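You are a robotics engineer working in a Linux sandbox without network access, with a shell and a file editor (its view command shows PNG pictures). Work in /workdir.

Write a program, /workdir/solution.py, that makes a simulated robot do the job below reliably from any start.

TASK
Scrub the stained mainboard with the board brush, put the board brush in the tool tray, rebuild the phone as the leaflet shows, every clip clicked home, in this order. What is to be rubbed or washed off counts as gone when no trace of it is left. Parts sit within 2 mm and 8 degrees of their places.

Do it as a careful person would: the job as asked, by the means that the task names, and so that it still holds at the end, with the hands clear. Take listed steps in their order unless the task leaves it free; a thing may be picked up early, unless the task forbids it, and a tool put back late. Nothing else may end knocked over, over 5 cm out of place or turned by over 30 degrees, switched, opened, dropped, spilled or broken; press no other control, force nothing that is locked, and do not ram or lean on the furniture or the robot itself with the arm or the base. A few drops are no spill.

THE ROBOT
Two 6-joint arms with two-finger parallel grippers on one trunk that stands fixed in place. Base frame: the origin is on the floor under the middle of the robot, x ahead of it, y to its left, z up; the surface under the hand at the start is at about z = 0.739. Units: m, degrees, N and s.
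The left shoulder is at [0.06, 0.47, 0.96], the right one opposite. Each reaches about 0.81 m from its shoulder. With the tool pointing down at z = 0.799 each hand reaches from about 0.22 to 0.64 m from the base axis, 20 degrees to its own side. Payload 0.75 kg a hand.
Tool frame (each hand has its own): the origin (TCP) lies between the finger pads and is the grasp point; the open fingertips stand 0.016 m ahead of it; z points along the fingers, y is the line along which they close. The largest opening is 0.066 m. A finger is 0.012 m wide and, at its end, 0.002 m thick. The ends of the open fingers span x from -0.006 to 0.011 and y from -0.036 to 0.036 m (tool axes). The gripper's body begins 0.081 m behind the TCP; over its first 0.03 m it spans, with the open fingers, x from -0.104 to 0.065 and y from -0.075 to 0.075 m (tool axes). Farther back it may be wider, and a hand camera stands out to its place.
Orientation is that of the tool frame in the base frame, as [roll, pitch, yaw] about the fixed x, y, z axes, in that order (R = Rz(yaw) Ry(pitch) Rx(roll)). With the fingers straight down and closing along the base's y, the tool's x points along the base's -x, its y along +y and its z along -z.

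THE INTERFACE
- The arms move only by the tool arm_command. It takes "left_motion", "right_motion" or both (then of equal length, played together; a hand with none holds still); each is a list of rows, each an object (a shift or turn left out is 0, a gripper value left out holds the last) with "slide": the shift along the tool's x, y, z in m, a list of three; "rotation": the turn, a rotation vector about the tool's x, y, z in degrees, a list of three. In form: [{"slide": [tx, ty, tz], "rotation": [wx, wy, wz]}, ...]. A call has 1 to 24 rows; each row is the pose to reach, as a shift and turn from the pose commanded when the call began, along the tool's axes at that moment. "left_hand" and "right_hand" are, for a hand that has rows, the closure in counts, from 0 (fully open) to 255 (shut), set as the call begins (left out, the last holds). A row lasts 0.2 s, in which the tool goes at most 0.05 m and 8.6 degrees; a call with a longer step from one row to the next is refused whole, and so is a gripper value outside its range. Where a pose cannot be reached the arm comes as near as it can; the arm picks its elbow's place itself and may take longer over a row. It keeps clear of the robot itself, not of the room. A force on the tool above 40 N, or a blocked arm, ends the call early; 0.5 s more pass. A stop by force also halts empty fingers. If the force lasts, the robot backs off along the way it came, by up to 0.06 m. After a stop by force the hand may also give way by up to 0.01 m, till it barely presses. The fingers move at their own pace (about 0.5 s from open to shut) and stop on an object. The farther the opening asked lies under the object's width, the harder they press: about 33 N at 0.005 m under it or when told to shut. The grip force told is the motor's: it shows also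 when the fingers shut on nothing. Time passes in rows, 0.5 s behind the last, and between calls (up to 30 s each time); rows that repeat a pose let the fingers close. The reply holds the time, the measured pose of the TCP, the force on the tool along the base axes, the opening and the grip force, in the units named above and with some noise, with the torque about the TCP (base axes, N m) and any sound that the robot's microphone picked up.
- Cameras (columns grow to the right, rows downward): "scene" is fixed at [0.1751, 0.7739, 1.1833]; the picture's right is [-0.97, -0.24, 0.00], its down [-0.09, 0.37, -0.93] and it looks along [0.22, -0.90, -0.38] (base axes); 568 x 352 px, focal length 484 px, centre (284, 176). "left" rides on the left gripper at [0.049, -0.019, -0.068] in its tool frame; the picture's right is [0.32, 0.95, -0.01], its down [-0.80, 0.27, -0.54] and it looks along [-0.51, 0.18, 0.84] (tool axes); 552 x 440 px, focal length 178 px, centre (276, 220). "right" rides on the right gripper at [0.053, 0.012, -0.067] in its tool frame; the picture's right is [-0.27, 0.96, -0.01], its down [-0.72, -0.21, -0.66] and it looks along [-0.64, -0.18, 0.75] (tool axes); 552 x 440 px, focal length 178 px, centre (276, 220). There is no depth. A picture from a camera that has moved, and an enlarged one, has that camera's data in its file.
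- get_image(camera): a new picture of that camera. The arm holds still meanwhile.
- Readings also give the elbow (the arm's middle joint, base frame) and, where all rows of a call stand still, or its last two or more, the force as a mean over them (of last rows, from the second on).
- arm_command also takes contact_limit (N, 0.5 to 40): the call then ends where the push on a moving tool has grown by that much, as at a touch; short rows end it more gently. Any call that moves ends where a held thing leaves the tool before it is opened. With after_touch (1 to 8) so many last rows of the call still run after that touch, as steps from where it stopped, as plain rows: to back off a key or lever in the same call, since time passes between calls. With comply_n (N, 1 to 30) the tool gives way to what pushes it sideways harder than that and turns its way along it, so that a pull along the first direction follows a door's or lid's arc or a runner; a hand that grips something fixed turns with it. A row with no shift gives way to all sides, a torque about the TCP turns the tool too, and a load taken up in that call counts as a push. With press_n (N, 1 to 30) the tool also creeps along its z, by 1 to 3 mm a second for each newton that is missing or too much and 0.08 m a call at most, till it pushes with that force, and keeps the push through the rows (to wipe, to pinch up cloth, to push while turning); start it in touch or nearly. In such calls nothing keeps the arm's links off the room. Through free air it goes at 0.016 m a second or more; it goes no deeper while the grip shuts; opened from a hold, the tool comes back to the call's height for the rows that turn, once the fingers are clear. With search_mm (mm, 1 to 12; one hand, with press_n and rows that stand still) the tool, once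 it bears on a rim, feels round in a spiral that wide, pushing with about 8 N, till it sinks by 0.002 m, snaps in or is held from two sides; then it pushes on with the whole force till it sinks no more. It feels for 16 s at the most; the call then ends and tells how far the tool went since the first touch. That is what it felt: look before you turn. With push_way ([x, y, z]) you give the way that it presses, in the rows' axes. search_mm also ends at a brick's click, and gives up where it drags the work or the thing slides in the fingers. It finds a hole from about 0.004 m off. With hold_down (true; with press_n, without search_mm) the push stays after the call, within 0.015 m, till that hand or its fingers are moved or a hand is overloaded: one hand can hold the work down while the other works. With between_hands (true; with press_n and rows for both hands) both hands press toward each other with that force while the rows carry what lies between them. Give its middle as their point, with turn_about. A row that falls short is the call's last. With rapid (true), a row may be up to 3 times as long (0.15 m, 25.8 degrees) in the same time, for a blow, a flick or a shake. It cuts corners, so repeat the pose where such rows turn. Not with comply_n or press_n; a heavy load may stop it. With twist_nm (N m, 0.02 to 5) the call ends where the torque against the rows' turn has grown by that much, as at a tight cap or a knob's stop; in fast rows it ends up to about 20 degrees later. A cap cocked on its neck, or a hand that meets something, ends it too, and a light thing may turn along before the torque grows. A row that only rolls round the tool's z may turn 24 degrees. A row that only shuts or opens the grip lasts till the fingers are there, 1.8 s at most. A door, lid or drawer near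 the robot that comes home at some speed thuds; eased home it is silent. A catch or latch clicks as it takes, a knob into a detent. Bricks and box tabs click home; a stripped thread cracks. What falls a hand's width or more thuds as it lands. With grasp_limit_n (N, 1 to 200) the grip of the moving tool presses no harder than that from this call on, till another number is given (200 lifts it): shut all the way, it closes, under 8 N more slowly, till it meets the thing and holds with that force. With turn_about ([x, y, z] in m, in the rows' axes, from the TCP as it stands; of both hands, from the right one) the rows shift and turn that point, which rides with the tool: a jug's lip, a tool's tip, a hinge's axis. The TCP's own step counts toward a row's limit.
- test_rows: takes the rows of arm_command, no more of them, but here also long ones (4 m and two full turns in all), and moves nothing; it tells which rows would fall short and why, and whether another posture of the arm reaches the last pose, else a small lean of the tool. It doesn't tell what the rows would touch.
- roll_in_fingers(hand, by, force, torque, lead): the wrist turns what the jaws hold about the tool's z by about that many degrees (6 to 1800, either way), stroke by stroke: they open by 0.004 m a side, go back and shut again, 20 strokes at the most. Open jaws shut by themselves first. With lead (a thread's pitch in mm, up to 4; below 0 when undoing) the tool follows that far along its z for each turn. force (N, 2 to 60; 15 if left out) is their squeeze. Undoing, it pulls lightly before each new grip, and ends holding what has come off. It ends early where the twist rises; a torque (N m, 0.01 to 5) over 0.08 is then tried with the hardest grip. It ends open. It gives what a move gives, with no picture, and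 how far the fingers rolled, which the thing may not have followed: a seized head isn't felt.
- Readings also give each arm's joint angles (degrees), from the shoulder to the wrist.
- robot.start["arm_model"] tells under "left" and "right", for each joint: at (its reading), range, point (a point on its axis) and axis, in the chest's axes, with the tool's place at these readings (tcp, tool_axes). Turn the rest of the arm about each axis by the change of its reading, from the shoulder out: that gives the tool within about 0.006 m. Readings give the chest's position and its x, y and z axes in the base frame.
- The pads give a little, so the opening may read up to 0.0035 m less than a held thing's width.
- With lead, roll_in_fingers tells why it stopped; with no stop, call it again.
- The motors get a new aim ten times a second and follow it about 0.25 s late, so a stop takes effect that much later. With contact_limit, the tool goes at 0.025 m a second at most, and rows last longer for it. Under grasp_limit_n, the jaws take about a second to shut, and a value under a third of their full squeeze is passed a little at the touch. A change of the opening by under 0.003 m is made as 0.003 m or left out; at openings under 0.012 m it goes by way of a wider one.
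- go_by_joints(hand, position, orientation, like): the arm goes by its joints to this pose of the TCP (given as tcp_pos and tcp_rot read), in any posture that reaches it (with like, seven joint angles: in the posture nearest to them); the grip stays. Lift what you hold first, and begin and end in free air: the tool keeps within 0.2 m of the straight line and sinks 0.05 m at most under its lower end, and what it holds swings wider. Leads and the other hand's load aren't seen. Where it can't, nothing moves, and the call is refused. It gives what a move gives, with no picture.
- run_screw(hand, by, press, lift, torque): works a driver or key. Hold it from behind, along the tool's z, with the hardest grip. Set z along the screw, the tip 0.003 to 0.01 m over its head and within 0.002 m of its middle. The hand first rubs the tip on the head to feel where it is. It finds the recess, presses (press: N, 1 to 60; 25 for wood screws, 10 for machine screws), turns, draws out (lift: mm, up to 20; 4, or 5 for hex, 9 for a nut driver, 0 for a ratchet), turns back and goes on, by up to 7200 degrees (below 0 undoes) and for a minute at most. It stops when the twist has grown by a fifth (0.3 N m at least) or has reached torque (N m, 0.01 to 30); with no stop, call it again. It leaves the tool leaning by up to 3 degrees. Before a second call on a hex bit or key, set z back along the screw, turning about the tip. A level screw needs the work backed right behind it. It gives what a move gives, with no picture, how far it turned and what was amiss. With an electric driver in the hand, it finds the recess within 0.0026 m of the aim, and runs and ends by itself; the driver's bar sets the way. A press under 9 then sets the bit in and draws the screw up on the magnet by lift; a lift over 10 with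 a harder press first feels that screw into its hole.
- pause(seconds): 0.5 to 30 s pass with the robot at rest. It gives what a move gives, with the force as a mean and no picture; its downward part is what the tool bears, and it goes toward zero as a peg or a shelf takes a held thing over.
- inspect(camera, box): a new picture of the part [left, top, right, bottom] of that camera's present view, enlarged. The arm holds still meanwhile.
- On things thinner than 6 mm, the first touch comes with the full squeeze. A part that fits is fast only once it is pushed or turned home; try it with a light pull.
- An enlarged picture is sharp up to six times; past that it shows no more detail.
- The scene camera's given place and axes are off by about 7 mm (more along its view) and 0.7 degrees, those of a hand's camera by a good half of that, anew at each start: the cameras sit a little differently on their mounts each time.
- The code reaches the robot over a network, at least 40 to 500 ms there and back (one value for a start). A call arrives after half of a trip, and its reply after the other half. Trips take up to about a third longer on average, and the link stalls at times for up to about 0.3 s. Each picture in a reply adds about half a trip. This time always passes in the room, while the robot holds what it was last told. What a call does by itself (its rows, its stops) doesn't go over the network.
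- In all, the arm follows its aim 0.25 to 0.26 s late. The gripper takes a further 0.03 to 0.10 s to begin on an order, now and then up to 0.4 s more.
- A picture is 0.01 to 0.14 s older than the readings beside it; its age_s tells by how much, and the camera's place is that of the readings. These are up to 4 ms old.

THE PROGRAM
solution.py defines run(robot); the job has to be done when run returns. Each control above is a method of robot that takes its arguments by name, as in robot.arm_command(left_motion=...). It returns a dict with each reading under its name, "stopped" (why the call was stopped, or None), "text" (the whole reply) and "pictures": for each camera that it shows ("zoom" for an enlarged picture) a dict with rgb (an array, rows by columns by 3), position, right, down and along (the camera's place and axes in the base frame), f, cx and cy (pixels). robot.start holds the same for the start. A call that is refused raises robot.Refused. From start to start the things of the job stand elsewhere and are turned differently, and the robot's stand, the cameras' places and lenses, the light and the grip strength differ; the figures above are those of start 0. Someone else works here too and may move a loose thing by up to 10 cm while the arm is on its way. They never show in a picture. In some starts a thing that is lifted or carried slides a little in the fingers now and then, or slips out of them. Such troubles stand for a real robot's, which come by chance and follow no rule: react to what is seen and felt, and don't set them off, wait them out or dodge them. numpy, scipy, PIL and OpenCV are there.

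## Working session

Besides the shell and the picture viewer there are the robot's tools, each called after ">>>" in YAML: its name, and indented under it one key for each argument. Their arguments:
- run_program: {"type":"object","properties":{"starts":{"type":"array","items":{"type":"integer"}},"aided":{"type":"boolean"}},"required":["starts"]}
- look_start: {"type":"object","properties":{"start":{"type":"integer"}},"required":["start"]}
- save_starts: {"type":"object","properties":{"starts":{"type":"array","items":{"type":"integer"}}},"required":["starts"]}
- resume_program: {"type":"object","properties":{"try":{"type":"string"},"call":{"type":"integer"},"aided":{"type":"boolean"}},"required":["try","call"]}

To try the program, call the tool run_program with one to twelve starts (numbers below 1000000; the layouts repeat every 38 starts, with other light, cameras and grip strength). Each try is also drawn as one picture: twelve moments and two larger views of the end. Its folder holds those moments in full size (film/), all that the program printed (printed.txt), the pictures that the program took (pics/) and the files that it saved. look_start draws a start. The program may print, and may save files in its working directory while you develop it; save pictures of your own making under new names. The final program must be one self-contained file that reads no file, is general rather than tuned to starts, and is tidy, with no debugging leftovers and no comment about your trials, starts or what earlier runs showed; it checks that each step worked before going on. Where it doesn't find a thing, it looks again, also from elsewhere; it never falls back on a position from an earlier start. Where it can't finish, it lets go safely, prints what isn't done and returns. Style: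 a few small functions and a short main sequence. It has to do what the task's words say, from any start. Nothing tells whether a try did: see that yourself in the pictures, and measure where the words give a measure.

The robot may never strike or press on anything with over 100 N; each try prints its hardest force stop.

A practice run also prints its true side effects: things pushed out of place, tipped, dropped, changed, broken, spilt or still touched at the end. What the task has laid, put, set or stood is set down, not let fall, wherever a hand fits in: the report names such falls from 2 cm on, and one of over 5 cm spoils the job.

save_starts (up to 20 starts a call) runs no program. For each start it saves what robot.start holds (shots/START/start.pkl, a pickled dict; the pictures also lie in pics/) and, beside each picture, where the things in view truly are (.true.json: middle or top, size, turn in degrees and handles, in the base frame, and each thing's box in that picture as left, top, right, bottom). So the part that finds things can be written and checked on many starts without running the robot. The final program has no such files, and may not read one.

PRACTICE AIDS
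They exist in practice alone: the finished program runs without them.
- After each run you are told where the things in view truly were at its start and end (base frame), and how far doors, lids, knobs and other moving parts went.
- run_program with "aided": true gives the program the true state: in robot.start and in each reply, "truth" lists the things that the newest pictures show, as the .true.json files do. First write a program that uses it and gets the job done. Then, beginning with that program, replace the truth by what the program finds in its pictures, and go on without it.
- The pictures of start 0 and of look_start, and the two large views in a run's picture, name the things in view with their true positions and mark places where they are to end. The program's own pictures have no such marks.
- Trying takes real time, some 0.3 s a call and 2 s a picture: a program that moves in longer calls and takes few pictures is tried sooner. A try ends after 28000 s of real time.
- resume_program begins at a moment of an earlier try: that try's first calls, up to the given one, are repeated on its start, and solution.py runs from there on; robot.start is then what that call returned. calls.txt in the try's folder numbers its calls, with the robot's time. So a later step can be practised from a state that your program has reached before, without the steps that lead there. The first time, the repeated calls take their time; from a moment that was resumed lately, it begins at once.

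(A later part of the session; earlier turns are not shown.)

```bash
cd /workdir && cat src/d_parts.py src/e_arm.py src/f_plan.py
```

```text
# A place to pinch a thing: its middle, direction and width, what speaks against it, and how deep the fingers may go.
Grip = namedtuple("Grip", "x y yaw width against depth", defaults=(0, np.inf))


class Item(Thing):
    """A thing to be carried.

    waist: at what height it is pinched; depth: how far under that the fingertips reach;
    sides: shapes of their own for a thing that looks quite different once it has rolled over.
    """

    def __init__(self, name, fold, grips, waist, depth):
        super().__init__(name, Shape(PRISMS[name]), fold)
        self.grips, self.waist, self.depth = grips, waist, depth
        self.small, self.thin = self.shape.radius < 12, self.shape.face < 2.5
        self.sides, self.roll = {0: self.shape}, 0
        self.clutter, self.stops_made = None, 0
        # since it was last lifted: the grasps tried, the places it was taken to be in, and those where something changed
        self.misses, self.sightings, self.traces = [], [], []
        self.loose = name in ("wide camera", "main camera")


class Part(Item):
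    """A part of the phone, with its place in the frame.

    button: the point of it that is pressed; span: how far apart the fingertips stand there, along its x and y.
    """

    def __init__(self, name, seat, *description, button, span=(0, 0), clip=True):
        super().__init__(name, *description)
        self.seats = [pose(seat, 360 * k / self.fold * Z) for k in range(self.fold)]
        self.button, self.span, self.clip = button, span, clip
        self.broad = self.shape.radius > 60     # it hides the whole frame
        self.laid, self.stuck, self.clicks_before = False, False, None

    def nearest_seat(self, T):
        return max(self.seats, key=lambda seat: seat[:, 0] @ T[:, 0])


def across(length, width):
    return [Grip(0, 0, 0, width), Grip(0, 0, 90, length)]


def square(width):
    return across(width, width) + [Grip(0, 0, yaw, 1.4 * width, 3) for yaw in (45, 135)]


def around(diameter):
    return [Grip(0, 0, yaw, diameter) for yaw in range(0, 180, 15)]


HEAD_GRIP, HANDLE_GRIPS = [Grip(75, 0, 0, 10.2)], [Grip(x, 0, 0, 12, abs(x + 15) / 60) for x in (-55, -15, 10, 45)]


def phone_parts():
    """The parts in the order of the leaflet."""
    return [
        Part("selfie camera", (-67, 6.5, FLOOR), 4, square(7.85), 1.9, 1.4, button=4.2 * Z),
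        Part("coin motor", (-67, -24, FLOOR), 24, around(9.8), 2.3, 1.4, button=3.1 * Z, clip=False),
        Part("earpiece", (-67, -8, FLOOR), 2, across(7.4, 13.8), 2.3, 1.4, button=3 * Z, clip=False),
        Part("wide camera", (-48, 22, FLOOR), 4, square(10.75), 3.2, 1.5, button=5.8 * Z),
        Part("main camera", (-63.5, 22, FLOOR), 4, square(12.7), 3.2, 1.5, button=5.9 * Z),
        Part("stained mainboard", (-29.65, 0, FLOOR), 1, [Grip(-12.85, -7, 90, 33), Grip(-20, -9.45, 0, 45.5, 4)],
             1.5, 3, button=(-13, -4, 2.75), span=(18, 16), clip=False),
        Part("loudspeaker", (62.7, 18.4, FLOOR), 2, across(20, 26.6), 2.8, 1.5, button=3.8 * Z, span=(10, 12)),
        Part("charging board", (62.8, -14.3, FLOOR), 1, across(19.85, 34.85), 1.3, 1.1,
             button=(0, -2, 2.3), span=(10, 9), clip=False),
        Part("flat battery", (13.25, 4.1, FLOOR), 1, [Grip(x, 0, 0, 55.2, (x / 20) ** 2) for x in (0, -14, 14, -28, 28)],
             3, 1.6, button=4.4 * Z, span=(40, 40), clip=False),
        Part("link ribbon", (25.8, -28.3, FLOOR + 2.8), 2, [Grip(0, 0, 0, 6)], 0.9, 1.4, button=1.8 * Z),
        Part("board shield", (-42.3, 0, FLOOR + 3.8), 1, [Grip(0, -5, 90, 32.4), Grip(-7, -8.45, 0, 42.8, 4)], 0.5, 1.1,
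             button=(0.5, -2, 0.6), span=(16, 16)),
        Part("fingerprint sensor", (-36, 0, FLOOR + 4.7), 24, around(11.6), 1.1, 0.9, button=1.6 * Z),
        Part("back cover", (0, 0, 8.3), 1, [Grip(-56.5, -9.6, 0, 48.8), Grip(-58.9, 0, 90, 32.3, 2.5, 0.9)], 1.1, 3.2,
             button=2 * Z, span=(30, 30)),
        Part("camera bezel", (-55.6, 21.9, 10.4), 2, across(33.9, 19), 1.1, 1, button=1.2 * Z, span=(30.4, 15.4))]


# -------------------------------------------------------------------- arms

class Trouble(Exception):
    """A step did not work."""


class Lost(Exception):
    """A thing is nowhere to be found."""


def rows_between(A, B, shift, turn):
    """In how many steps of at most this shift and turn the pose A gets to B."""
    move = as_vector(inv(A) @ B)
    return int(max(norm(move[:3]) / shift, norm(move[3:]) / turn)) + 1


def hand_pose(tip, yaw, lean=0, bank=0):
    """The tool pose with the fingertips there, pointing down, leaning toward the heading yaw and banked about it."""
    return pose(tip, yaw * Z) @ spin(bank * X) @ spin((180 - lean) * Y) @ pose(-TIP)


def fingertips(opening, width=TIP_WIDTH):
    """The corners of the fingers' ends, in the tool's axes."""
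    return TIP + np.c_[box(width, opening), np.full(4, -0.2)]


def lowest(T, opening=0):
    """How far down the fingertips reach at a tool pose."""
    return apply(T, fingertips(opening))[:, 2].min()


class Arm:
    """One arm, commanded joint by joint so that its sag and friction can be allowed for."""
    # Command minus angle, in the middle of the friction, for the levers of the upper arm, the forearm and the hand.
    SAG = -np.array([[0, 0, 0], [.96, .64, .13], [0, .45, .08], [0, 0, 0], [0, 0, .35], [0, 0, 0]])
    FRICTION = np.array([.33, .66, .42, .14, .12, .27])     # half the dead band; the shoulder's per degree of sag
    SCATTER = np.array([.06, .12, .18, .14, .2, .12])       # of where a joint comes to rest
    CREEP = np.array([.015, .01, .01, .2, .2, .15])         # the step at which the friction builds up
    STIFFNESS = np.radians([76, 210, 225, 36, 78, 18]) * 1000     # N mm per degree
    LIFT_LIMIT = 69.9

    def __init__(self, robot, belief, side):
        self.robot, self.belief, self.side = robot, belief, side
        self.slot, self.load, self.clicks, self.q = belief.reserve(len(belief.ARM_DOUBT)), None, 0, 0
        belief.lasting += list(self.slot)
        self.fence = SHOULDER["right"][1]       # how far to the right it goes of its own accord
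        self.read(robot.start)
        picture = robot.start["pictures"][side]
        self.focal, self.middle = picture["f"], np.array([picture["cx"], picture["cy"]])
        self.given_mount, self.mount_readings = inv(forward(side, self.q)) @ camera_pose(picture), []
        self.command, self.trim, self.friction = self.q, np.zeros(6), self.FRICTION
        self.steady = False     # whether the command lets the heavy joints rest; else they may creep on
        self.trim_doubt, self.friction_doubt = (0.5 * self.SCATTER) ** 2, (0.12 * self.FRICTION) ** 2
        self.fingers = Thing("fingers", None)
        belief.put(self.fingers, np.eye(4), np.zeros(6), self)

    def call(self, control, **arguments):
        try:
            reply = getattr(self.robot, control)(**arguments)
        except self.robot.Refused as refusal:
            raise Trouble(f"{control} was refused: {refusal}") from None
        heard = "".join(line for line in reply["text"].splitlines() if line.startswith("heard"))
        self.clicks += heard.count("snap") - heard.count("pop")
        return reply

    # what is known about it

    def read(self, reply):
        def value(name):
            return np.array(reply[f"{self.side}_{name}"], float)
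        before, self.q = self.q, np.delete(value("joint angles"), 2)
        self.travel = min(1, norm((self.q - before) * [1, 1, .5, 1, .5, .3]) / 30)
        self.belief.loosen(self.slot, np.sqrt(self.travel) * self.belief.ARM_DRIFT)
        self.poses = [pose(value("tcp_pos") * 1000,
                           Rotation.from_euler("xyz", value("tcp_rot"), degrees=True).as_rotvec(degrees=True))]
        self.angles, self.force, self.opening = self.q, value("contact_force"), 1000 * value("opening")
        self.squeeze, self.reply, self.view = value("finger_force"), reply, View()
        self.fuse()

    def fuse(self):
        """The joint angles that agree best with all readings taken at this posture."""
        back = inv(forward(self.side, self.angles))
        weight = np.sqrt(len(self.poses)) / np.array([.12, .12, .12, .05, .05, .05])
        miss = np.mean([as_vector(back @ T) for T in self.poses], 0)
        A = np.r_[jacobian(self.side, self.angles) * weight[:, None], np.eye(6) / 0.04]
        self.q = self.angles + np.linalg.lstsq(A, np.r_[miss * weight, np.zeros(6)], rcond=None)[0]

    @staticmethod
    def levers(q):
        return np.sin(np.radians([q[1] + 11, q[1] + q[2], q[1] + q[2] + q[4]]))

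    def bending(self, q):
        """How each offset and bend of the error model shows in the joints."""
        return np.c_[np.eye(6), np.eye(6)[:, [1, 2, 4]] * (self.levers(q) - [.85, .95, 0])]

    def sensitivity(self):
        J = jacobian(self.side, self.q + self.offsets(self.q))
        return np.c_[J @ self.bending(self.q), np.r_[self.tool[:3, :3].T, np.zeros((3, 3))]]

    def offsets(self, q):
        return self.bending(q) @ self.belief.state[self.slot[:9]]

    def pose_at(self, q):
        return pose(self.belief.state[self.slot[9:12]]) @ forward(self.side, q + self.offsets(q))

    def joints_for(self, T):
        q = inverse(self.side, pose(-self.belief.state[self.slot[9:12]]) @ T)
        return q - self.offsets(q - self.offsets(q))

    @property
    def tool(self):
        return self.pose_at(self.q)

    @property
    def tip(self):
        return apply(self.tool, TIP)

    @property
    def lowest(self):
        return lowest(self.tool, self.opening)

    @property
    def mount(self):
        return self.given_mount @ nudge(self.belief.state[self.slot[12:]])

    @property
    def eye(self):
        return self.tool @ self.mount

    # its camera

    def snap(self, point=None, size=0):
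        """Add a picture to the view from this posture: whole, or enlarged to a patch of that size at the point."""
        while self.travel > 0.01:
            self.read(self.call("pause", seconds=0.5))
        if point is None:
            picture = self.call("get_image", camera=self.side)["pictures"][self.side]
        else:
            seen = apply(inv(self.eye), point)
            scale = self.focal / max(seen[2], 10)
            half = self.middle * np.clip(size * scale / (2 * self.middle[1]), 1 / 6, 1)
            centre = np.clip(seen[:2] * scale + self.middle, half, 2 * self.middle - half)
            box = [float(v) for v in np.r_[centre - half, centre + half]]
            picture = self.call("inspect", camera=self.side, box=box)["pictures"]["zoom"]
        told = camera_pose(picture) @ inv(self.given_mount)
        self.mount_readings.append(as_vector(inv(told) @ self.poses[0]))
        self.poses.append(told @ nudge(np.mean(self.mount_readings, 0)))
        self.fuse()
        self.view.add(picture)
        DEBUG.picture(self, picture)

    def sight(self, hiding=()):
        """The view from this posture, but for what the fingers and these things hide, and its eye."""
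        bodies = [apply(self.tool, blade) for blade in Fingers(self.opening).blades(60)]
        bodies += [apply(thing.place, thing.shape.hull + np.sign(thing.shape.hull) * [2.5, 2.5, 0]) for thing in hiding]
        self.view.screen_off([apply(inv(self.eye), body) for body in bodies])
        return self.view, self.eye

    def hints(self, thing, within, yaws=(-6, -3, 0, 3, 6)):
        """Poses before the camera that a search for a thing finds within so many mm of its place."""
        (T, _, S), shape = self.belief.expect(self, thing), thing.shape
        ray = inv(T)[:3, 3]
        doubt = np.sqrt(ray @ S[:3, :3] @ ray) / (ray @ ray)
        planes = [pose(k * doubt * T[:3, 3]) @ T @ pose(shape.face * Z)
                  for k in ((-1.6, -0.8, 0, 0.8, 1.6) if doubt * shape.radius > 1.5 * shape.step else (0,))]
        return [None] + [Survey.near(self.view, plane, shape, within).find(shape, yaws)[0][1] for plane in planes]

    def see(self, thing, least=0.35, within=0, hiding=(), **options):
        """Match a thing in the pictures taken at this posture. Gives the share of its edges found, or 0."""
        if thing is not self.fingers:
            self.sight(hiding)
        return self.belief.observe(self, self.view, thing, least, self.hints(thing, within, **options) if within else [None])

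    # its motion

    def dead_band(self, q):
        """What the friction's measure is multiplied by: the shoulder's grows with its load."""
        return np.array([1, -self.SAG[1] @ self.levers(q), 1, 1, 1, 1])

    def lead(self, q, ways=0, force=np.zeros(3)):
        """The command that brings the joints, moving these ways, to these angles with the fingertips exerting a force."""
        force = force @ forward(self.side, q)[:3, :3]
        give = np.degrees(jacobian(self.side, q).T) @ np.r_[force, np.radians(np.cross(TIP, force))] / self.STIFFNESS
        return q + self.SAG @ self.levers(q) + self.trim + ways * self.friction * self.dead_band(q) + give

    def swing(self, T):
        """Go through free air by the joints. This also sets the command to a known pose."""
        q = self.lead(self.joints_for(T))
        aim = forward(self.side, q)
        angles = Rotation.from_matrix(aim[:3, :3]).as_euler("xyz", degrees=True)
        self.read(self.call("go_by_joints", hand=self.side, position=list(aim[:3, 3] / 1000), orientation=list(angles),
                            like=list(np.insert(q, 2, 0))))
        self.command, self.steady = q, False

    def send(self, commands, opening=None, **options):
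        """Play rows of joint commands."""
        if opening is not None:
            options[f"{self.side}_hand"] = int(round(255 * np.clip(1 - opening / 66, 0, 1)))
        rows, self.steady = [self.command], self.steady and np.array_equal(commands[-1], self.command)
        for q in np.minimum(commands, [360, self.LIFT_LIMIT, 360, 360, 360, 360]):
            n = rows_between(forward(self.side, rows[-1]), forward(self.side, q), 46, 8)
            rows += list(np.linspace(rows[-1], q, n + 1)[1:])
        for k in range(1, len(rows), 24):
            chunk, back = rows[k:k + 24], inv(forward(self.side, self.command))
            moves = [as_vector(back @ forward(self.side, q)) for q in chunk]
            options[f"{self.side}_motion"] = [{"slide": list(m[:3] / 1000), "rotation": list(m[3:])} for m in moves]
            self.read(self.call("arm_command", **options))
            self.command = self.q if self.reply["stopped"] else chunk[-1]
            DEBUG.move(self)
            if self.reply["stopped"] and (self.load or "left the tool" not in self.reply["stopped"]):
                raise Trouble(self.reply["stopped"])
            if self.load and self.opening < 2:
                raise Trouble(f"the {self.load.name} left the tool")
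            if self.reply["stopped"]:
                return self.send(rows[k:])
            if "out of reach" in self.reply["text"]:
                self.swing(pose([2, 0, 2]) @ self.tool)

    def bearing(self, q, force):
< truncated lines 300-326 >
...           # The motors ignore a command that barely changes, so vary the shoulder's within its dead band.
            command[1] += np.copysign(0.2, command[1] - self.command[1])
        self.send([command])
        self.steady = not step[:3].any()
        stuck = (abs(self.q - before) < 0.04) * [1, 1, 1, 0, 0, 1]
        miss, way = (before + step - self.q + 0.1 * way * stuck).clip(-.5, .5), way * self.dead_band(before)
        gain = (step != 0) / (self.trim_doubt + way ** 2 * self.friction_doubt + self.SCATTER ** 2)
        self.trim = (self.trim + gain * self.trim_doubt * miss).clip(-2.5 * self.SCATTER, 2.5 * self.SCATTER)
        self.friction = (self.friction + gain * self.friction_doubt * way * miss).clip(*np.outer([.5, 1.6], self.FRICTION))
        self.trim_doubt = self.trim_doubt * (1 - gain * self.trim_doubt) + (0.02 * self.FRICTION) ** 2
        self.friction_doubt = self.friction_doubt * (1 - gain * way ** 2 * self.friction_doubt) + (0.02 * self.FRICTION) ** 2

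    def linearise(self, goal, points):
        """How the joints shift these points of the tool and turn the tool, and what of that is missing to a goal."""
        T = self.tool
        J = np.kron(np.eye(2), T[:3, :3]) @ jacobian(self.side, self.q + self.offsets(self.q))
        levers = np.radians(np.dot(points, T[:3, :3].T))
        return (np.vstack([J[:3] + np.cross(J[3:].T, lever).T for lever in levers] + [J[3:]]),
                np.r_[(apply(goal, points) - apply(T, points)).ravel(), as_vector(goal @ inv(T))[3:]])

    def steer(self, goal, points, across, upright, tries, turn=2.5):
        """Adjust the joints till these points of the tool are within so many mm of where the goal has them."""
        scale = np.r_[np.tile([across, across, upright], len(points)), turn, turn, 2.5]
        self.trim_doubt = np.maximum(self.trim_doubt, (0.3 * self.SCATTER) ** 2)
        for attempt in range(tries + 1):
            A, miss = self.linearise(goal, points)
            DEBUG.steer(self, attempt, miss, len(points))
            near = abs(miss / scale).max() < 1 + attempt / tries
            if near and self.steady or attempt == tries:
                DEBUG.steered(self)
                return near
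            self.adjust(self.best_step(A / scale[:, None], miss / scale, near or attempt == tries - 1))

    @staticmethod
    def best_step(A, miss, wrist_only):
        """The step that removes the miss with the fewest of the three heavy joints, which stay put when unused."""
        for heavy in ((0, 0, 0), (0, 1, 0), (0, 0, 1), (1, 0, 0), (0, 1, 1), (1, 1, 0), (1, 1, 1)):
            used = A * [*heavy, 1, 1, 1]
            step = np.linalg.solve(used.T @ used + 0.3 * np.eye(6), used.T @ miss)
            if wrist_only or abs(A @ step - miss).max() < 0.85 - 0.15 * sum(heavy):
                break
        return step

    def push(self, force, T):
        """Bear down with this force on what holds the tool up at the pose T."""
        command = self.bearing(self.joints_for(T), force)
        self.send([(self.command + command) / 2, command])

    def drag(self, shift, turn, force=4):
        """Bear down lightly, and pull harder and harder till the fingertips have shifted and turned so far."""
        tips = fingertips(self.opening, 0)[1:3]
        goal = pose(self.tip + shift, turn * Z) @ pose(-self.tip) @ self.tool
        way = unit(self.linearise(goal, tips)[1][:6])
        weight = np.r_[np.ones(6), 0.15, 0.15, 0.15]
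        for pull in np.arange(0.5, 6, 0.6):
            A, miss = self.linearise(goal, tips)
            if miss[:6] @ way < 0.4:
                break
            A = A * weight[:, None] * [1, 0, 1, 1, 1, 1]     # the shoulder has too much friction for this
            step = np.linalg.solve(A.T @ A + 0.01 * np.eye(6), A.T @ (miss * [1, 1, 0, 1, 1, 0, 0, 0, 0.15]))
            self.send([self.lead(self.q + step, np.tanh(step / 0.2), pull * unit(shift) - force * Z)])
            DEBUG.say("   drag", apply(goal, TIP) - self.tip, self.force)


# ---------------------------------------------------------------- planning

CARRY = 46      # how high over the table the fingertips travel
BODY = np.c_[polygon(65, 25, 0, 50, -104, 25, -104, -25, 0, -50, 65, -25), np.full(6, -81)]    # the gripper's corners
CAMERA = np.array([51, 0, -68])
SHANKS = np.concatenate([Fingers(20).blades(length) for length in (25, 50)])[:, [4, 7]].reshape(-1, 3)


def hand_angles(T):
    """The yaw, the lean and the bank of a tool pose."""
    return heading(T[:, 1]) - 90, heading(-T[2, [2, 0]]), np.degrees(np.arcsin(T[2, 1]))


def spread(poses, points):
    """The points at each of many poses."""
    return points @ np.swapaxes(poses[..., :3, :3], -1, -2) + poses[..., None, :3, 3]


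def off_trunk(T):
    """How far the gripper's body stays from the robot's own at these tool poses."""
    return (spread(T, BODY) @ [1, 0, 0.3]).min(-1) - 434


def strain(arm, T):
    """How awkward tool poses are for an arm; infinite where it cannot take them."""
    q = inverse(arm.side, T) - arm.offsets(np.array([0, 62, 45, 0, 45, 0]))
    _, lift, elbow, twist, bend, roll = np.moveaxis(abs(q), -1, 0)
    lean = np.degrees(np.arccos(np.clip(-T[..., 2, 2], -1, 1)))
    terms = [lean / 40, (55 - elbow) / 15, (lift - 64) / 4, twist / 70, (28 - bend) / 15, roll / 300, 1 - off_trunk(T) / 35]
    possible = (lift < 70) & (elbow > 20) & (twist < 100) & (bend > 15) & (bend < 118) & (roll < 160) & (terms[-1] < 1)
    return np.where(possible, np.square(np.maximum(terms, 0)).sum(0), np.inf)


def effort(bench, T):
    """The strain of tool poses for each arm; infinite too where the hand would meet the jig or the trays."""
    cost = np.array([strain(arm, T) for arm in bench.arms])
    some = np.isfinite(cost).any(0)
    x, y, z = np.moveaxis(spread(inv(bench.phone.pose) @ T[some], np.r_[BODY, SHANKS]), -1, 0)
    blocked = ((abs(x) < 102) & (abs(y) < 60) & (z < 7)).any(1) | (z[:, :len(BODY)] < 16 - JIG).any(1)
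    cost[:, some] += np.where(blocked, np.inf, 0)
    return cost


def aloft(arm, T, height=CARRY):
    return raised(T, max(0, arm.belief.table + height - apply(T, TIP)[2]))


def in_reach(arm, T, elbow=45):
    """The pose, shifted as far as it takes to keep the hand over the bench and the elbow bent."""
    T = pose([max(0, 25 - off_trunk(T)), max(0, arm.fence - T[1, 3]), 0]) @ T
    inward = pose(-2 * unit((T[:3, 3] - SHOULDER[arm.side]) * [T[0, 3] > 330, 1, 0]))
    while arm.joints_for(T)[2] < elbow:
        T = inward @ T
    return T


def route(arm, A, B):
    """Tool poses from A to B along which the wrist stays within its limits and a held thing stays level."""
    (yaw_a, *tilts_a), (yaw_b, *tilts_b) = hand_angles(A), hand_angles(B)
    q_a, q_b = arm.joints_for(A), arm.joints_for(B)
    turn = wrap(yaw_b - yaw_a)
    for turn in (turn, turn - np.copysign(360, turn)):
        a, b = np.r_[apply(A, TIP), yaw_a, tilts_a], np.r_[apply(B, TIP), yaw_a + turn, tilts_b]
        stops = np.linspace(a, b, int(max(norm((b - a)[:3]) / 29, norm((b - a)[3:]) / 6.3)) + 2)
        path = [in_reach(arm, hand_pose(s[:3], *s[3:]), min(40, q_a[2], q_b[2])) for s in stops[1:-1]] + [B]
        q = np.array([q_a] + [arm.joints_for(T) for T in path])
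        if abs(np.diff(q, axis=0)).max() < 45 and abs(q[1:, [3, 5]]).max() < 172 and q[:, 4].max() < 124:
            return path
    return None


def pinch(lean, depth):
    """The tool pose with the blades centred on the origin and their lowest corner so far under it."""
    T = hand_pose(0 * Z, 0, lean)
    T = raised(T, -depth - lowest(T))
    blade = apply(T, np.r_[BLADE_END[1:3], BLADE_END[1:3] + 30 * BLADE_TAPER[1:3]])
    corner = blade[:2, 2].argmin()
    sides = [np.interp(0, blade[i, 2] + [0, 1e-3, 2e-3], blade[i, 0]) for i in ([corner, 0, 2], [corner, 1, 3])]
    return pose(-np.mean(sides) * X) @ T


def on_posts(item, table):
    return tilt(item.pose) < 10 and (POST + TRAY) / 2 < item.pose[2, 3] - table < JIG


def ground(item, table):
    """The height of what is under the fingers beside an item."""
    return item.foot - (POST - TRAY) * on_posts(item, table)


def lies_true(item):
    """Whether an item is so large and flat that its tilt can be trusted, and the hand has to follow it."""
    return isinstance(item, Part) and not item.small


def grasps(bench, item):
    """All ways to pinch an item where it lies: tool poses, widths, and what speaks against each, anywhere and here."""
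    options, floor, raised_up = [], ground(item, bench.belief.table), on_posts(item, bench.belief.table)
    for grip in HANDLE_GRIPS[1:3] if item.roll else item.grips:
        centre, closing = apply(item.pose, [grip.x, grip.y, item.waist]), (item.pose @ spin(grip.yaw * Z))[:3, 1]
        slope = closing[2] * (lies_true(item) and abs(closing[2]) < 0.55)
        jaws = pose(centre, (heading(closing) - 90) * Z) @ spin(np.degrees(np.arcsin(slope)) * X)
        fingers = Fingers(grip.width + 6).outline()[::7]
        for lean in range(-40, 51, 5):
            T = pinch(lean, min(item.depth, grip.depth, centre[2] - abs(slope) * grip.width / 2 - floor))
            for flip, shift in product((0, 180), (0,) if item.thin else (0, -3.5, 3.5)):
                G = jaws @ spin(flip * Z) @ pose(shift * X) @ T
                on_item = inv(item.pose) @ G
                crowded = 1e3 * (grip.against >= 3) if raised_up else 25 * item.clutter(apply(on_item, fingers))
                missed = sum(np.exp(-(norm(as_vector(inv(on_item) @ M)[3:]) / 25) ** 2) for M in item.misses)
                edge_on = item.thin * (max(0, 28 - abs(apply(on_item, CAMERA)[2])) / 6) ** 2
                options.append((G, grip.width, grip.against + abs(shift) / 4,
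                                15 * closing[2] ** 2 + crowded + 2 * missed + edge_on))
    starts, widths, against, here = (np.array(column) for column in zip(*options))
    over = hindrance(bench.phone, starts, widths)
    starts[:, 2, 3] += np.minimum(over, item.shape.face / 3)
    return starts, widths, against, here + over ** 2


def hindrance(phone, T, widths):
    """How far fingers round things of these widths have to stay over the tool poses T, to clear what is in the phone."""
    tips = spread(inv(phone.pose) @ T, np.array([np.concatenate(Fingers(width + 3).blades(4)) for width in widths]))
    near, over = (abs(tips[..., :2]) < [80, 40]).all(-1).any(-1), np.zeros(T.shape[:-2])
    over[near] = np.maximum(0, -phone.shape.clearance(tips[near], 2.5))
    return over


def easiest(bench, cost, starts, ends, widths):
    """Of the ways to carry, indexed by arm, end and grasp, the cheapest that a wrist can follow."""
    for a, end, g in zip(*np.unravel_index(np.argsort(cost, None)[:150], cost.shape)):
        arm = bench.arms[a]
        if np.isfinite(cost[a, end, g]) and route(arm, aloft(arm, starts[g]), aloft(arm, ends[end, g])):
            return Carry(arm, starts[g], widths[g], ends[end, g], end, cost[a, end, g])
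    return Carry(None, None, 0, None, 0, np.inf)


Carry = namedtuple("Carry", "arm start width end goal cost")


def plan_carry(bench, item, goals, stops=()):
    """The first leg of the easiest way to one of the goals, if need be by way of stops on the table."""
    starts, widths, against, here = grasps(bench, item)
    ends = np.array([*goals, *stops])[:, None] @ inv(item.pose if lies_true(item) else level(item.pose)) @ starts
    cost, is_stop = effort(bench, ends), np.arange(len(ends)) >= len(goals)
    cost[:, ~is_stop] += (hindrance(bench.phone, ends[~is_stop], widths) / 3) ** 2
    rest = np.where(is_stop, np.inf, 0)
    for _ in range(2):
        onward = (cost + rest[:, None]).min(1, keepdims=True) + against
        rest[is_stop] = 1.5 + 1.5 * item.thin + 2 * item.stops_made + (cost + onward).min((0, 2))[is_stop]
    rest += norm(ends[:, 0, :3, 1] - starts[0, :3, 1], axis=1) * item.shape.radius / 150
    return easiest(bench, (effort(bench, starts) + against + here)[:, None] + cost + rest[:, None], starts, ends, widths)


def plan_turn(bench, item, stops):
    """The carry to one of the stops that turns an item farthest toward upright."""
    starts, widths, against, here = grasps(bench, item)
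    options = [(stop[:3, 3] + height * Z, heading(stop[:3, 3] - shoulder), lean) for stop in stops[::len(stops) // 6 + 1]
               for shoulder in SHOULDER.values() for lean in range(-45, 61, 5) for height in (8, 14, 20)]
    ends = np.array([hand_pose(*option) for option in options])
    up = unit(item.pose[:3, 2] @ starts[:, :3, :3] * [1, 0, 1])
    askew = np.degrees(np.arccos(np.clip(ends[:, 2, :3] @ up.T, -1, 1)))
    release = effort(bench, ends) + [(tip[2] - bench.belief.table) / 15 for tip, _, _ in options]
    cost = (effort(bench, starts) + against + here)[:, None] + release[..., None] + askew / 12 + 5 * (askew > 91)
    return easiest(bench, cost, starts, np.broadcast_to(ends[:, None], (*askew.shape, 4, 4)), widths)


def plan_leg(bench, item, goals):
    """The next carry on an item's way to one of the goals, and whether it is the last."""
    if item.roll and item.grips is HEAD_GRIP:
        return plan_carry(bench, item, raised(bench.stops(item), 4) @ spin(-55 * np.sign(item.roll) * X)), False
    if tilt(item.pose) > (12 if item.shape.radius < SHORT else 50):
        return plan_turn(bench, item, bench.stops(item)), False
    if tilt(item.pose) > 12:
        return plan_carry(bench, item, bench.stops(item)), False
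    carry = plan_carry(bench, item, goals)
    if carry.cost > 3 + 2 * item.stops_made:
        carry = plan_carry(bench, item, goals, bench.stops(item))
    item.stops_made += carry.goal >= len(goals)
    return carry, carry.goal < len(goals)


def plan_touch(bench, part):
    """The arm, the tool pose and the opening that best bring a corner of each fingertip onto a part in the phone."""
    T = bench.phone.pose @ part.nearest_seat(inv(bench.phone.pose) @ part.pose)
    point = np.r_[apply(part.pose, part.button)[:2], apply(T, part.button)[2]]
    yaws, leans = np.transpose(list(product(range(0, 360, 15), (-20, -12, 12, 16, 20, 25, 30, 35, 40, 45, 50))))
    poses = np.array([hand_pose(point, heading(part.pose[:, 0]) + yaw, lean) @ pose([-TIP_WIDTH / 2 * np.sign(lean), 0, 0.2])
                      for yaw, lean in zip(yaws, leans)])
    openings = [(part.span / (abs(spin(yaw * Z)[:2, 1]) + 1e-6)).min() for yaw in yaws]
    room = np.array([bench.phone.shape.clearance(apply(inv(bench.phone.pose) @ G, Fingers(opening).outline()[::3]), 1.5)
                     for G, opening in zip(poses, openings)])
    twisting = (yaws % 90 > 0) * np.ptp(part.span)
    cost = (effort(bench, poses) + 3 * np.minimum(room - 0.3, 0) ** 2 + twisting
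            + [np.minimum(strain(arm, raised(poses, -30)), 20) + 0.5 * (arm is not bench.arm) for arm in bench.arms])
    if not np.isfinite(cost.min()):
        raise Trouble(f"no fingertip gets to the {part.name}")
    a, k = np.unravel_index(cost.argmin(), cost.shape)
    return bench.arms[a], poses[k], openings[k]
```

```bash
cd /workdir && cat src/g_hand.py
```

```text
# ---------------------------------------------------------------- handling

JIG_PLAY = [.5, .5, 0, 0, 0, .4]    # how far a touch may shift and turn the frame in the jig


def travel(arm, T, **options):
    """Bring the tool to a pose over the things on the table."""
    start, end = aloft(arm, arm.tool), aloft(arm, T)
    path = route(arm, start, end)
    if path:
        return arm.go(start, *path, T, pace=16 if arm.load else 30, **options)
    if arm.load:
        raise Trouble(f"the wrist cannot turn the {arm.load.name} that far")
    arm.go(in_reach(arm, aloft(arm, start, 130)))
    arm.swing(in_reach(arm, aloft(arm, end, 130)))
    arm.go(end, T, **options)


def overlook(arm, point, distance, turn=0, least_lean=0):
    """A tool pose that points at the point from this high over it, leaning as little as the arm's reach allows."""
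    yaw = heading(point - SHOULDER[arm.side])
    options = np.array([hand_pose(point, yaw, lean) @ spin(turn * Z) @ pose([-8, 0, -distance / np.cos(np.radians(lean))])
                        for lean in range(least_lean, 55, 5)])
    return in_reach(arm, options[np.argmin(strain(arm, options) + np.arange(len(options)) / 4)], 30)


def viewpoint(arm, T, point, side):
    """A tool pose turned like T, from which the camera sees the point past the fingers, so many degrees to one side."""
    T = aloft(arm, T)
    eye, ray = (T @ arm.mount)[:3, 3], T[:3, :3] @ np.tan(np.radians([-12, side, 45]))
    return in_reach(arm, pose(point - eye - ray * (point - eye)[2] / ray[2]) @ T, 30)


def look(arm, thing, **options):
    arm.snap(thing.middle, 2 * thing.shape.radius + 16 + 2 * options.get("within", 0))
    return arm.see(thing, **options)


def follow(arm, thing):
    """Look at a thing again, trusting this view most for where it lies across."""
    arm.belief.loosen(thing.slot, [.4, .4, .1, 0, 0, .2])
    if not look(arm, thing, least=0.25):
        raise Trouble(f"the {thing.name} is not where it was")


def examine(arm, thing, T, hiding=(), spare=0):
    """Measure where a thing is from two sides, with the hand turned as in T. So many of the views may fail."""
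    for side, within in ((-20, 12), (20, 5)):
        travel(arm, viewpoint(arm, T, apply(T, TIP), side), opening=None if arm.load else 66)
        if thing.shape.radius > 60:
            arm.snap(apply(T, TIP), 100)
        spare -= not look(arm, thing, within=within, hiding=hiding)
        if spare < 0:
            raise Trouble(f"the {thing.name} is not where it was")


def tied(T, thing):
    """A function that gives the pose T, shifted and turned about the vertical as the thing has been since."""
    then = thing.pose
    return lambda: pose(thing.pose[:3, 3], heading((thing.pose @ inv(then))[:, 0]) * Z) @ pose(-then[:3, 3]) @ T


def feel_ground(arm, item):
    """Set the open fingers down on either side of an item, and so learn how high it lies."""
    floor = ground(item, arm.belief.table)
    arm.rise(floor + 0.5 - arm.lowest, pace=4)
    arm.push(5, arm.tool)
    DEBUG.say("FEEL", item.name, "%.2f" % (arm.lowest - floor), "lean %.0f" % hand_angles(arm.tool)[1], arm.side, arm.force)
    if (-3 if floor < arm.belief.table + JIG else -1.2) < arm.lowest - floor < 3:
        arm.belief.feel(arm, item, arm.lowest - floor)
    arm.push(0.5, arm.tool)


def feel_middle(arm, part, T):
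    """Touch the middle of a broad part with the hand turned as in T, and so learn how high it lies."""
    button = apply(part.pose, part.button)
    T = pose(button - apply(T, TIP)) @ T
    higher = touch(arm, raised(T, button[2] - lowest(T)), 20)
    DEBUG.say("FEEL", part.name, "%.2f" % higher, "lean %.0f" % hand_angles(arm.tool)[1], arm.side, arm.force)
    arm.belief.feel(arm, part, higher)
    arm.rise(12, pace=5)


def reach_round(item, carry):
    """Bring the open fingers round an item. Gives the pose in the tool's axes that it will have once they shut."""
    arm, table, grasp, pads = carry.arm, carry.arm.belief.table, tied(carry.start, item), fingertips(carry.width)
    examine(arm, item, grasp())
    item.misses.append(inv(item.pose) @ grasp())
    raised_up, in_phone, is_part = on_posts(item, table), item.foot > table + JIG + 1.5, isinstance(item, Part)
    flat = abs(wrap(tilt(item.pose), 180)) < max(3, 150 / max(15, item.shape.radius))
    if raised_up and is_part and item.broad:
        feel_middle(arm, item, grasp())
    opening = carry.width + 8 + 5 * raised_up - 3 * in_phone
    above = 3 + apply(item.pose, item.shape.hull)[:, 2].max() - lowest(grasp())
    arm.go(aloft(arm, grasp()), raised(grasp(), above + 3), opening=opening)
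    follow(arm, item)
    arm.steer(raised(grasp(), above), pads, 1, 2, 15, turn=0.6 if item.thin else 2.5)
    item.loose = True
    if is_part and flat and (item.thin or not in_phone) and not (raised_up and item.shape.radius > 40):
        feel_ground(arm, item)
    goal = lowest(grasp(), opening)
    if item.thin and not flat:
        arm.rise(goal - 1.5 - arm.lowest, pace=3)
    elif goal > ground(item, table) + 0.6 or abs(arm.lowest - goal) > 1.5:
        arm.rise(goal - arm.lowest, pace=4)
        follow(arm, item)
        arm.steer(grasp(), pads * [0.3, 0.5, 1], 0.7 if item.small else 1.3, 0.4 - 0.18 * item.thin + item.roughness[2], 20)
    else:
        follow(arm, item)
    DEBUG.say("before", as_vector(inv(grasp()) @ arm.tool), "low %.2f" % (arm.lowest - item.foot), arm.force)
    return nudge(as_vector(inv(arm.tool) @ grasp()) * [1, 0, 1, 0, 1, 0]) @ inv(grasp()) @ item.pose


def pick(item, carry):
    """Pinch an item as planned, and lift it. Tells whether the fingers have it squarely."""
    arm, held = carry.arm, reach_round(item, carry)
    height = arm.tip[2]
    arm.grip(0, 6, force=3 * (arm.lowest < ground(item, arm.belief.table) + 0.5), grasp_limit_n=15)
    DEBUG.say("SHUT %s %.1f of %.1f" % (item.name, arm.opening, carry.width))
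    squarely = abs(arm.opening + 0.7 - carry.width) < (1.5 if item.small or item.foot > arm.belief.table + JIG else 3.5)
    if arm.opening < 0.5 * min(carry.width, 12) or not squarely and item.foot > arm.belief.table + POST - 4:
        raise Trouble(f"the fingers missed the {item.name}")
    arm.belief.put(item, held, item.roughness + [.5, .5, .2, 1, 1, 1.5], arm)
    arm.load = item
    look(arm, item)
    arm.rise(20)
    DEBUG.say("rose %.1f" % (arm.tip[2] - height))
    if arm.tip[2] < height + 14.5:
        arm.rise(height - arm.tip[2], pace=4)
        let_go(arm, item.place, np.full(6, 3))
        raise Trouble(f"the {item.name} does not come away freely")
    item.misses, item.sightings, item.traces = [], [], []
    return squarely


def check_load(arm):
    """Measure how the load sits in the fingers, where it may have slid."""
    item, before, slide = arm.load, arm.load.pose, np.array([3, 3, 3, 12, 12, 4])
    arm.snap(item.middle, 2 * item.shape.radius + 22)
    (T, _, S), view = arm.belief.expect(arm, item), arm.sight()[0]
    still = fit(view, item.shape, T, S + np.diag(0.04 * slide) ** 2)[0]
    slid = max(fit(view, item.shape, T, S + np.diag(slide) ** 2, hint)[0] for hint in arm.hints(item, 9))
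    DEBUG.say("  load %.2f %.2f" % (still, slid))
    for share in (1,) if slid > max(0.4, still + 0.12) else (0.04, 0.2, 1):
        arm.belief.loosen(item.slot, share * slide)
        if arm.see(item, 0.18, within=9 * (share == 1)):
            break
    else:
        raise Trouble(f"the {item.name} is not to be seen in the fingers")
    if tilt(inv(before) @ item.pose) > 22:
        raise Trouble(f"the {item.name} has swung round in the fingers")


def let_go(arm, T, doubt):
    """Open the fingers a little, expect their load at T, and draw them away: sideways first, if one is under it."""
    item, arm.load = arm.load, None
    arm.belief.put(item, T, doubt)
    arm.grip(arm.opening + 4.5 + 5 * item.roughness[1])
    if abs(hand_angles(arm.tool)[2]) > 30:
        arm.go(pose(-25 * unit(arm.tool[:3, 2] * [1, 1, 0]) + 3 * Z) @ arm.tool, pace=4)
    arm.rise(15)


def set_down(arm, T, floor):
    """Bring the load to the tool pose T, or as near as keeps it and the fingers just off the floor, and let it go."""
    item = arm.load
    lowest = apply(T, np.r_[apply(item.pose, item.shape.hull), BLADE_END])[:, 2].min()
    T = raised(T, max(0, floor + 0.5 - lowest))
    travel(arm, raised(T, 8))
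    arm.steer(raised(T, 6), [TIP], 3, 2, 5)
    arm.rise(apply(T, TIP)[2] - arm.tip[2], pace=3)
    let_go(arm, raised(item.place, floor - item.foot), [2, 2, 1, 3, 3, 3])


def rub(arm, spot, width):
    """Stroke the held brush to and fro along the x of the pose spot, working across this width."""
    held = inv(arm.load.pose @ BRISTLES)
    T = spot @ pose(-width / 2 * Y) @ held
    travel(arm, raised(T, 10), opening=0, grasp_limit_n=200)
    arm.steer(raised(T, 6), [TIP], 1.5, 2, 6)
    arm.rise(-9, pace=3)
    arm.push(3, arm.tool)
    spot = raised(spot, arm.tip[2] - apply(T, TIP)[2])
    floor = arm.tip[2] - 3
    strokes = [spot @ pose([9 * (-1) ** k, y, 0]) @ held
               for k, y in enumerate(np.arange(-width / 2 - 2, width / 2 + 4, 0.5).clip(-width / 2, width / 2 + 1))]
    for k in range(0, len(strokes), 7):
        arm.go(*strokes[k:k + 7], pace=7, force=3)
        DEBUG.say("  rub", apply(inv(spot) @ arm.load.place, BRISTLES[:3, 3]), arm.force, arm.opening)
        if arm.tip[2] < floor or arm.opening < 5:
            raise Trouble(f"the {arm.load.name} gives way in the fingers")
    arm.rise(12, pace=4)
    check_load(arm)


def lay_in(arm, phone, seat):
    """Hold the load just over its seat in the phone and let it go."""
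    part, corners = arm.load, arm.load.shape.corners()
    gap, play = 1.5, 0.7 if part.thin and part.clip else 0.5

    def over(gap):
        T = seat @ inv(part.pose)
        points = np.vstack([apply(T, Fingers(arm.opening + wider).outline()) for wider in (0, 2.5, 4.5)]
                           + [apply(seat, part.shape.hull)])
        return phone.pose @ raised(T, gap + max(1.8, -phone.shape.clearance(points, 1)))

    def check():
        arm.snap((phone.pose @ seat)[:3, 3], 120)
        check_load(arm)
        arm.belief.loosen(phone.slot, [.2, .2, 0, 0, 0, .15])
        arm.see(phone, hiding=[part])

    arm.belief.loosen(phone.slot, JIG_PLAY)
    examine(arm, phone, over(20), [part], spare=1)
    part.laid = True
    arm.go(over(15), over(6))
    check()
    for _ in range(3):
        if not arm.steer(over(gap), apply(part.pose, corners), 0.6 * play, 0.9, 25):
            gap += 0.6
        check()
        DEBUG.say("hover", as_vector(inv(phone.pose @ seat) @ part.place), arm.force)
        if abs(apply(part.place, corners) - apply(phone.pose @ seat, corners))[:, :2].max() < play:
            break
    let_go(arm, phone.pose @ raised(seat, 1.4), [.7, .7, 1.5, 3, 3, 2])


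def misfit(arm, phone, part):
    """Look at a part in the phone from three sides. Gives the motion from its seat to where it lies, if it is seen."""
    shape, seat, sights = part.shape, part.nearest_seat(inv(phone.pose) @ part.pose), []
    arm.belief.loosen(phone.slot, JIG_PLAY)
    for turn in np.array([100, 0, -100]) * np.copysign(1, arm.q[5] * MIRROR[arm.side][5]):
        T = overlook(arm, part.middle, 30 + shape.radius / 2, turn)
        travel(arm, viewpoint(arm, T, part.middle, 20), opening=66)
        arm.snap(part.middle, 2 * shape.radius + 24)
        seen = look(arm, phone, within=4, hiding=[part])
        sights.append((arm.sight()[0], inv(phone.seen) if seen else inv(phone.pose) @ arm.eye))
    view, eye = sights[0]
    survey = Survey.near(view, inv(eye) @ raised(seat, shape.face + 1), shape, 5)
    starts = seat, inv(phone.pose) @ part.pose, eye @ survey.find(shape, range(-24, 25, 3))[0][1]
    doubt = 1.2, 1.2, .6, 40 / shape.radius, 40 / shape.radius, 3
    quality, T = max((triangulate(shape, sights, start, 0.5, doubt) for start in starts), key=first)
    DEBUG.misfit(arm, part, seat, sights, quality, T, off_colour(shape, sights, T))
    if quality < 0.33:
        return None
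    arm.belief.put(part, phone.pose @ T, np.ones(6))
    return as_vector(inv(seat) @ T) * [1, 1, 1, 1, 1, part.fold < 24]


def touch(arm, T, opening):
    """Set the fingertips down lightly at the pose T. Gives how far over it they come to rest."""
    travel(arm, raised(T, 10), opening=opening)
    for allowed in (1, 1.1, 1.2, 1.4, 1.7, np.inf):
        arm.steer(raised(T, 5), fingertips(opening, 0), 0.6, 1, 15)
        arm.rise(apply(T, TIP)[2] - arm.tip[2] - 0.5, pace=3)
        if norm((arm.tip - apply(T, TIP))[:2]) < allowed + opening / 10:
            break
        arm.rise(5)
    arm.push(2.5, arm.tool)
    return arm.lowest - lowest(T)


def press(arm, limit):
    """Bear down harder and harder, up to a force or a step past a click, or till the fingertips slide off."""
    T, clicks, out = arm.tool, arm.clicks, []
    for force in range(7, limit + 10, 5):
        clicked = arm.clicks > clicks
        arm.push(force, T)
        out.append("%d:%.1f/%d%s" % (force, (arm.tip - apply(T, TIP))[2], arm.force[2], "C" * (arm.clicks - clicks)))
        if clicked or arm.force[2] > limit or norm(arm.tip - apply(T, TIP)) > 3.5:
            break
    DEBUG.say("press", np.round(hand_angles(T)), (arm.tip - apply(T, TIP)) @ spin(hand_angles(T)[0] * Z)[:3, :3], *out)
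    arm.push(0, T)
```

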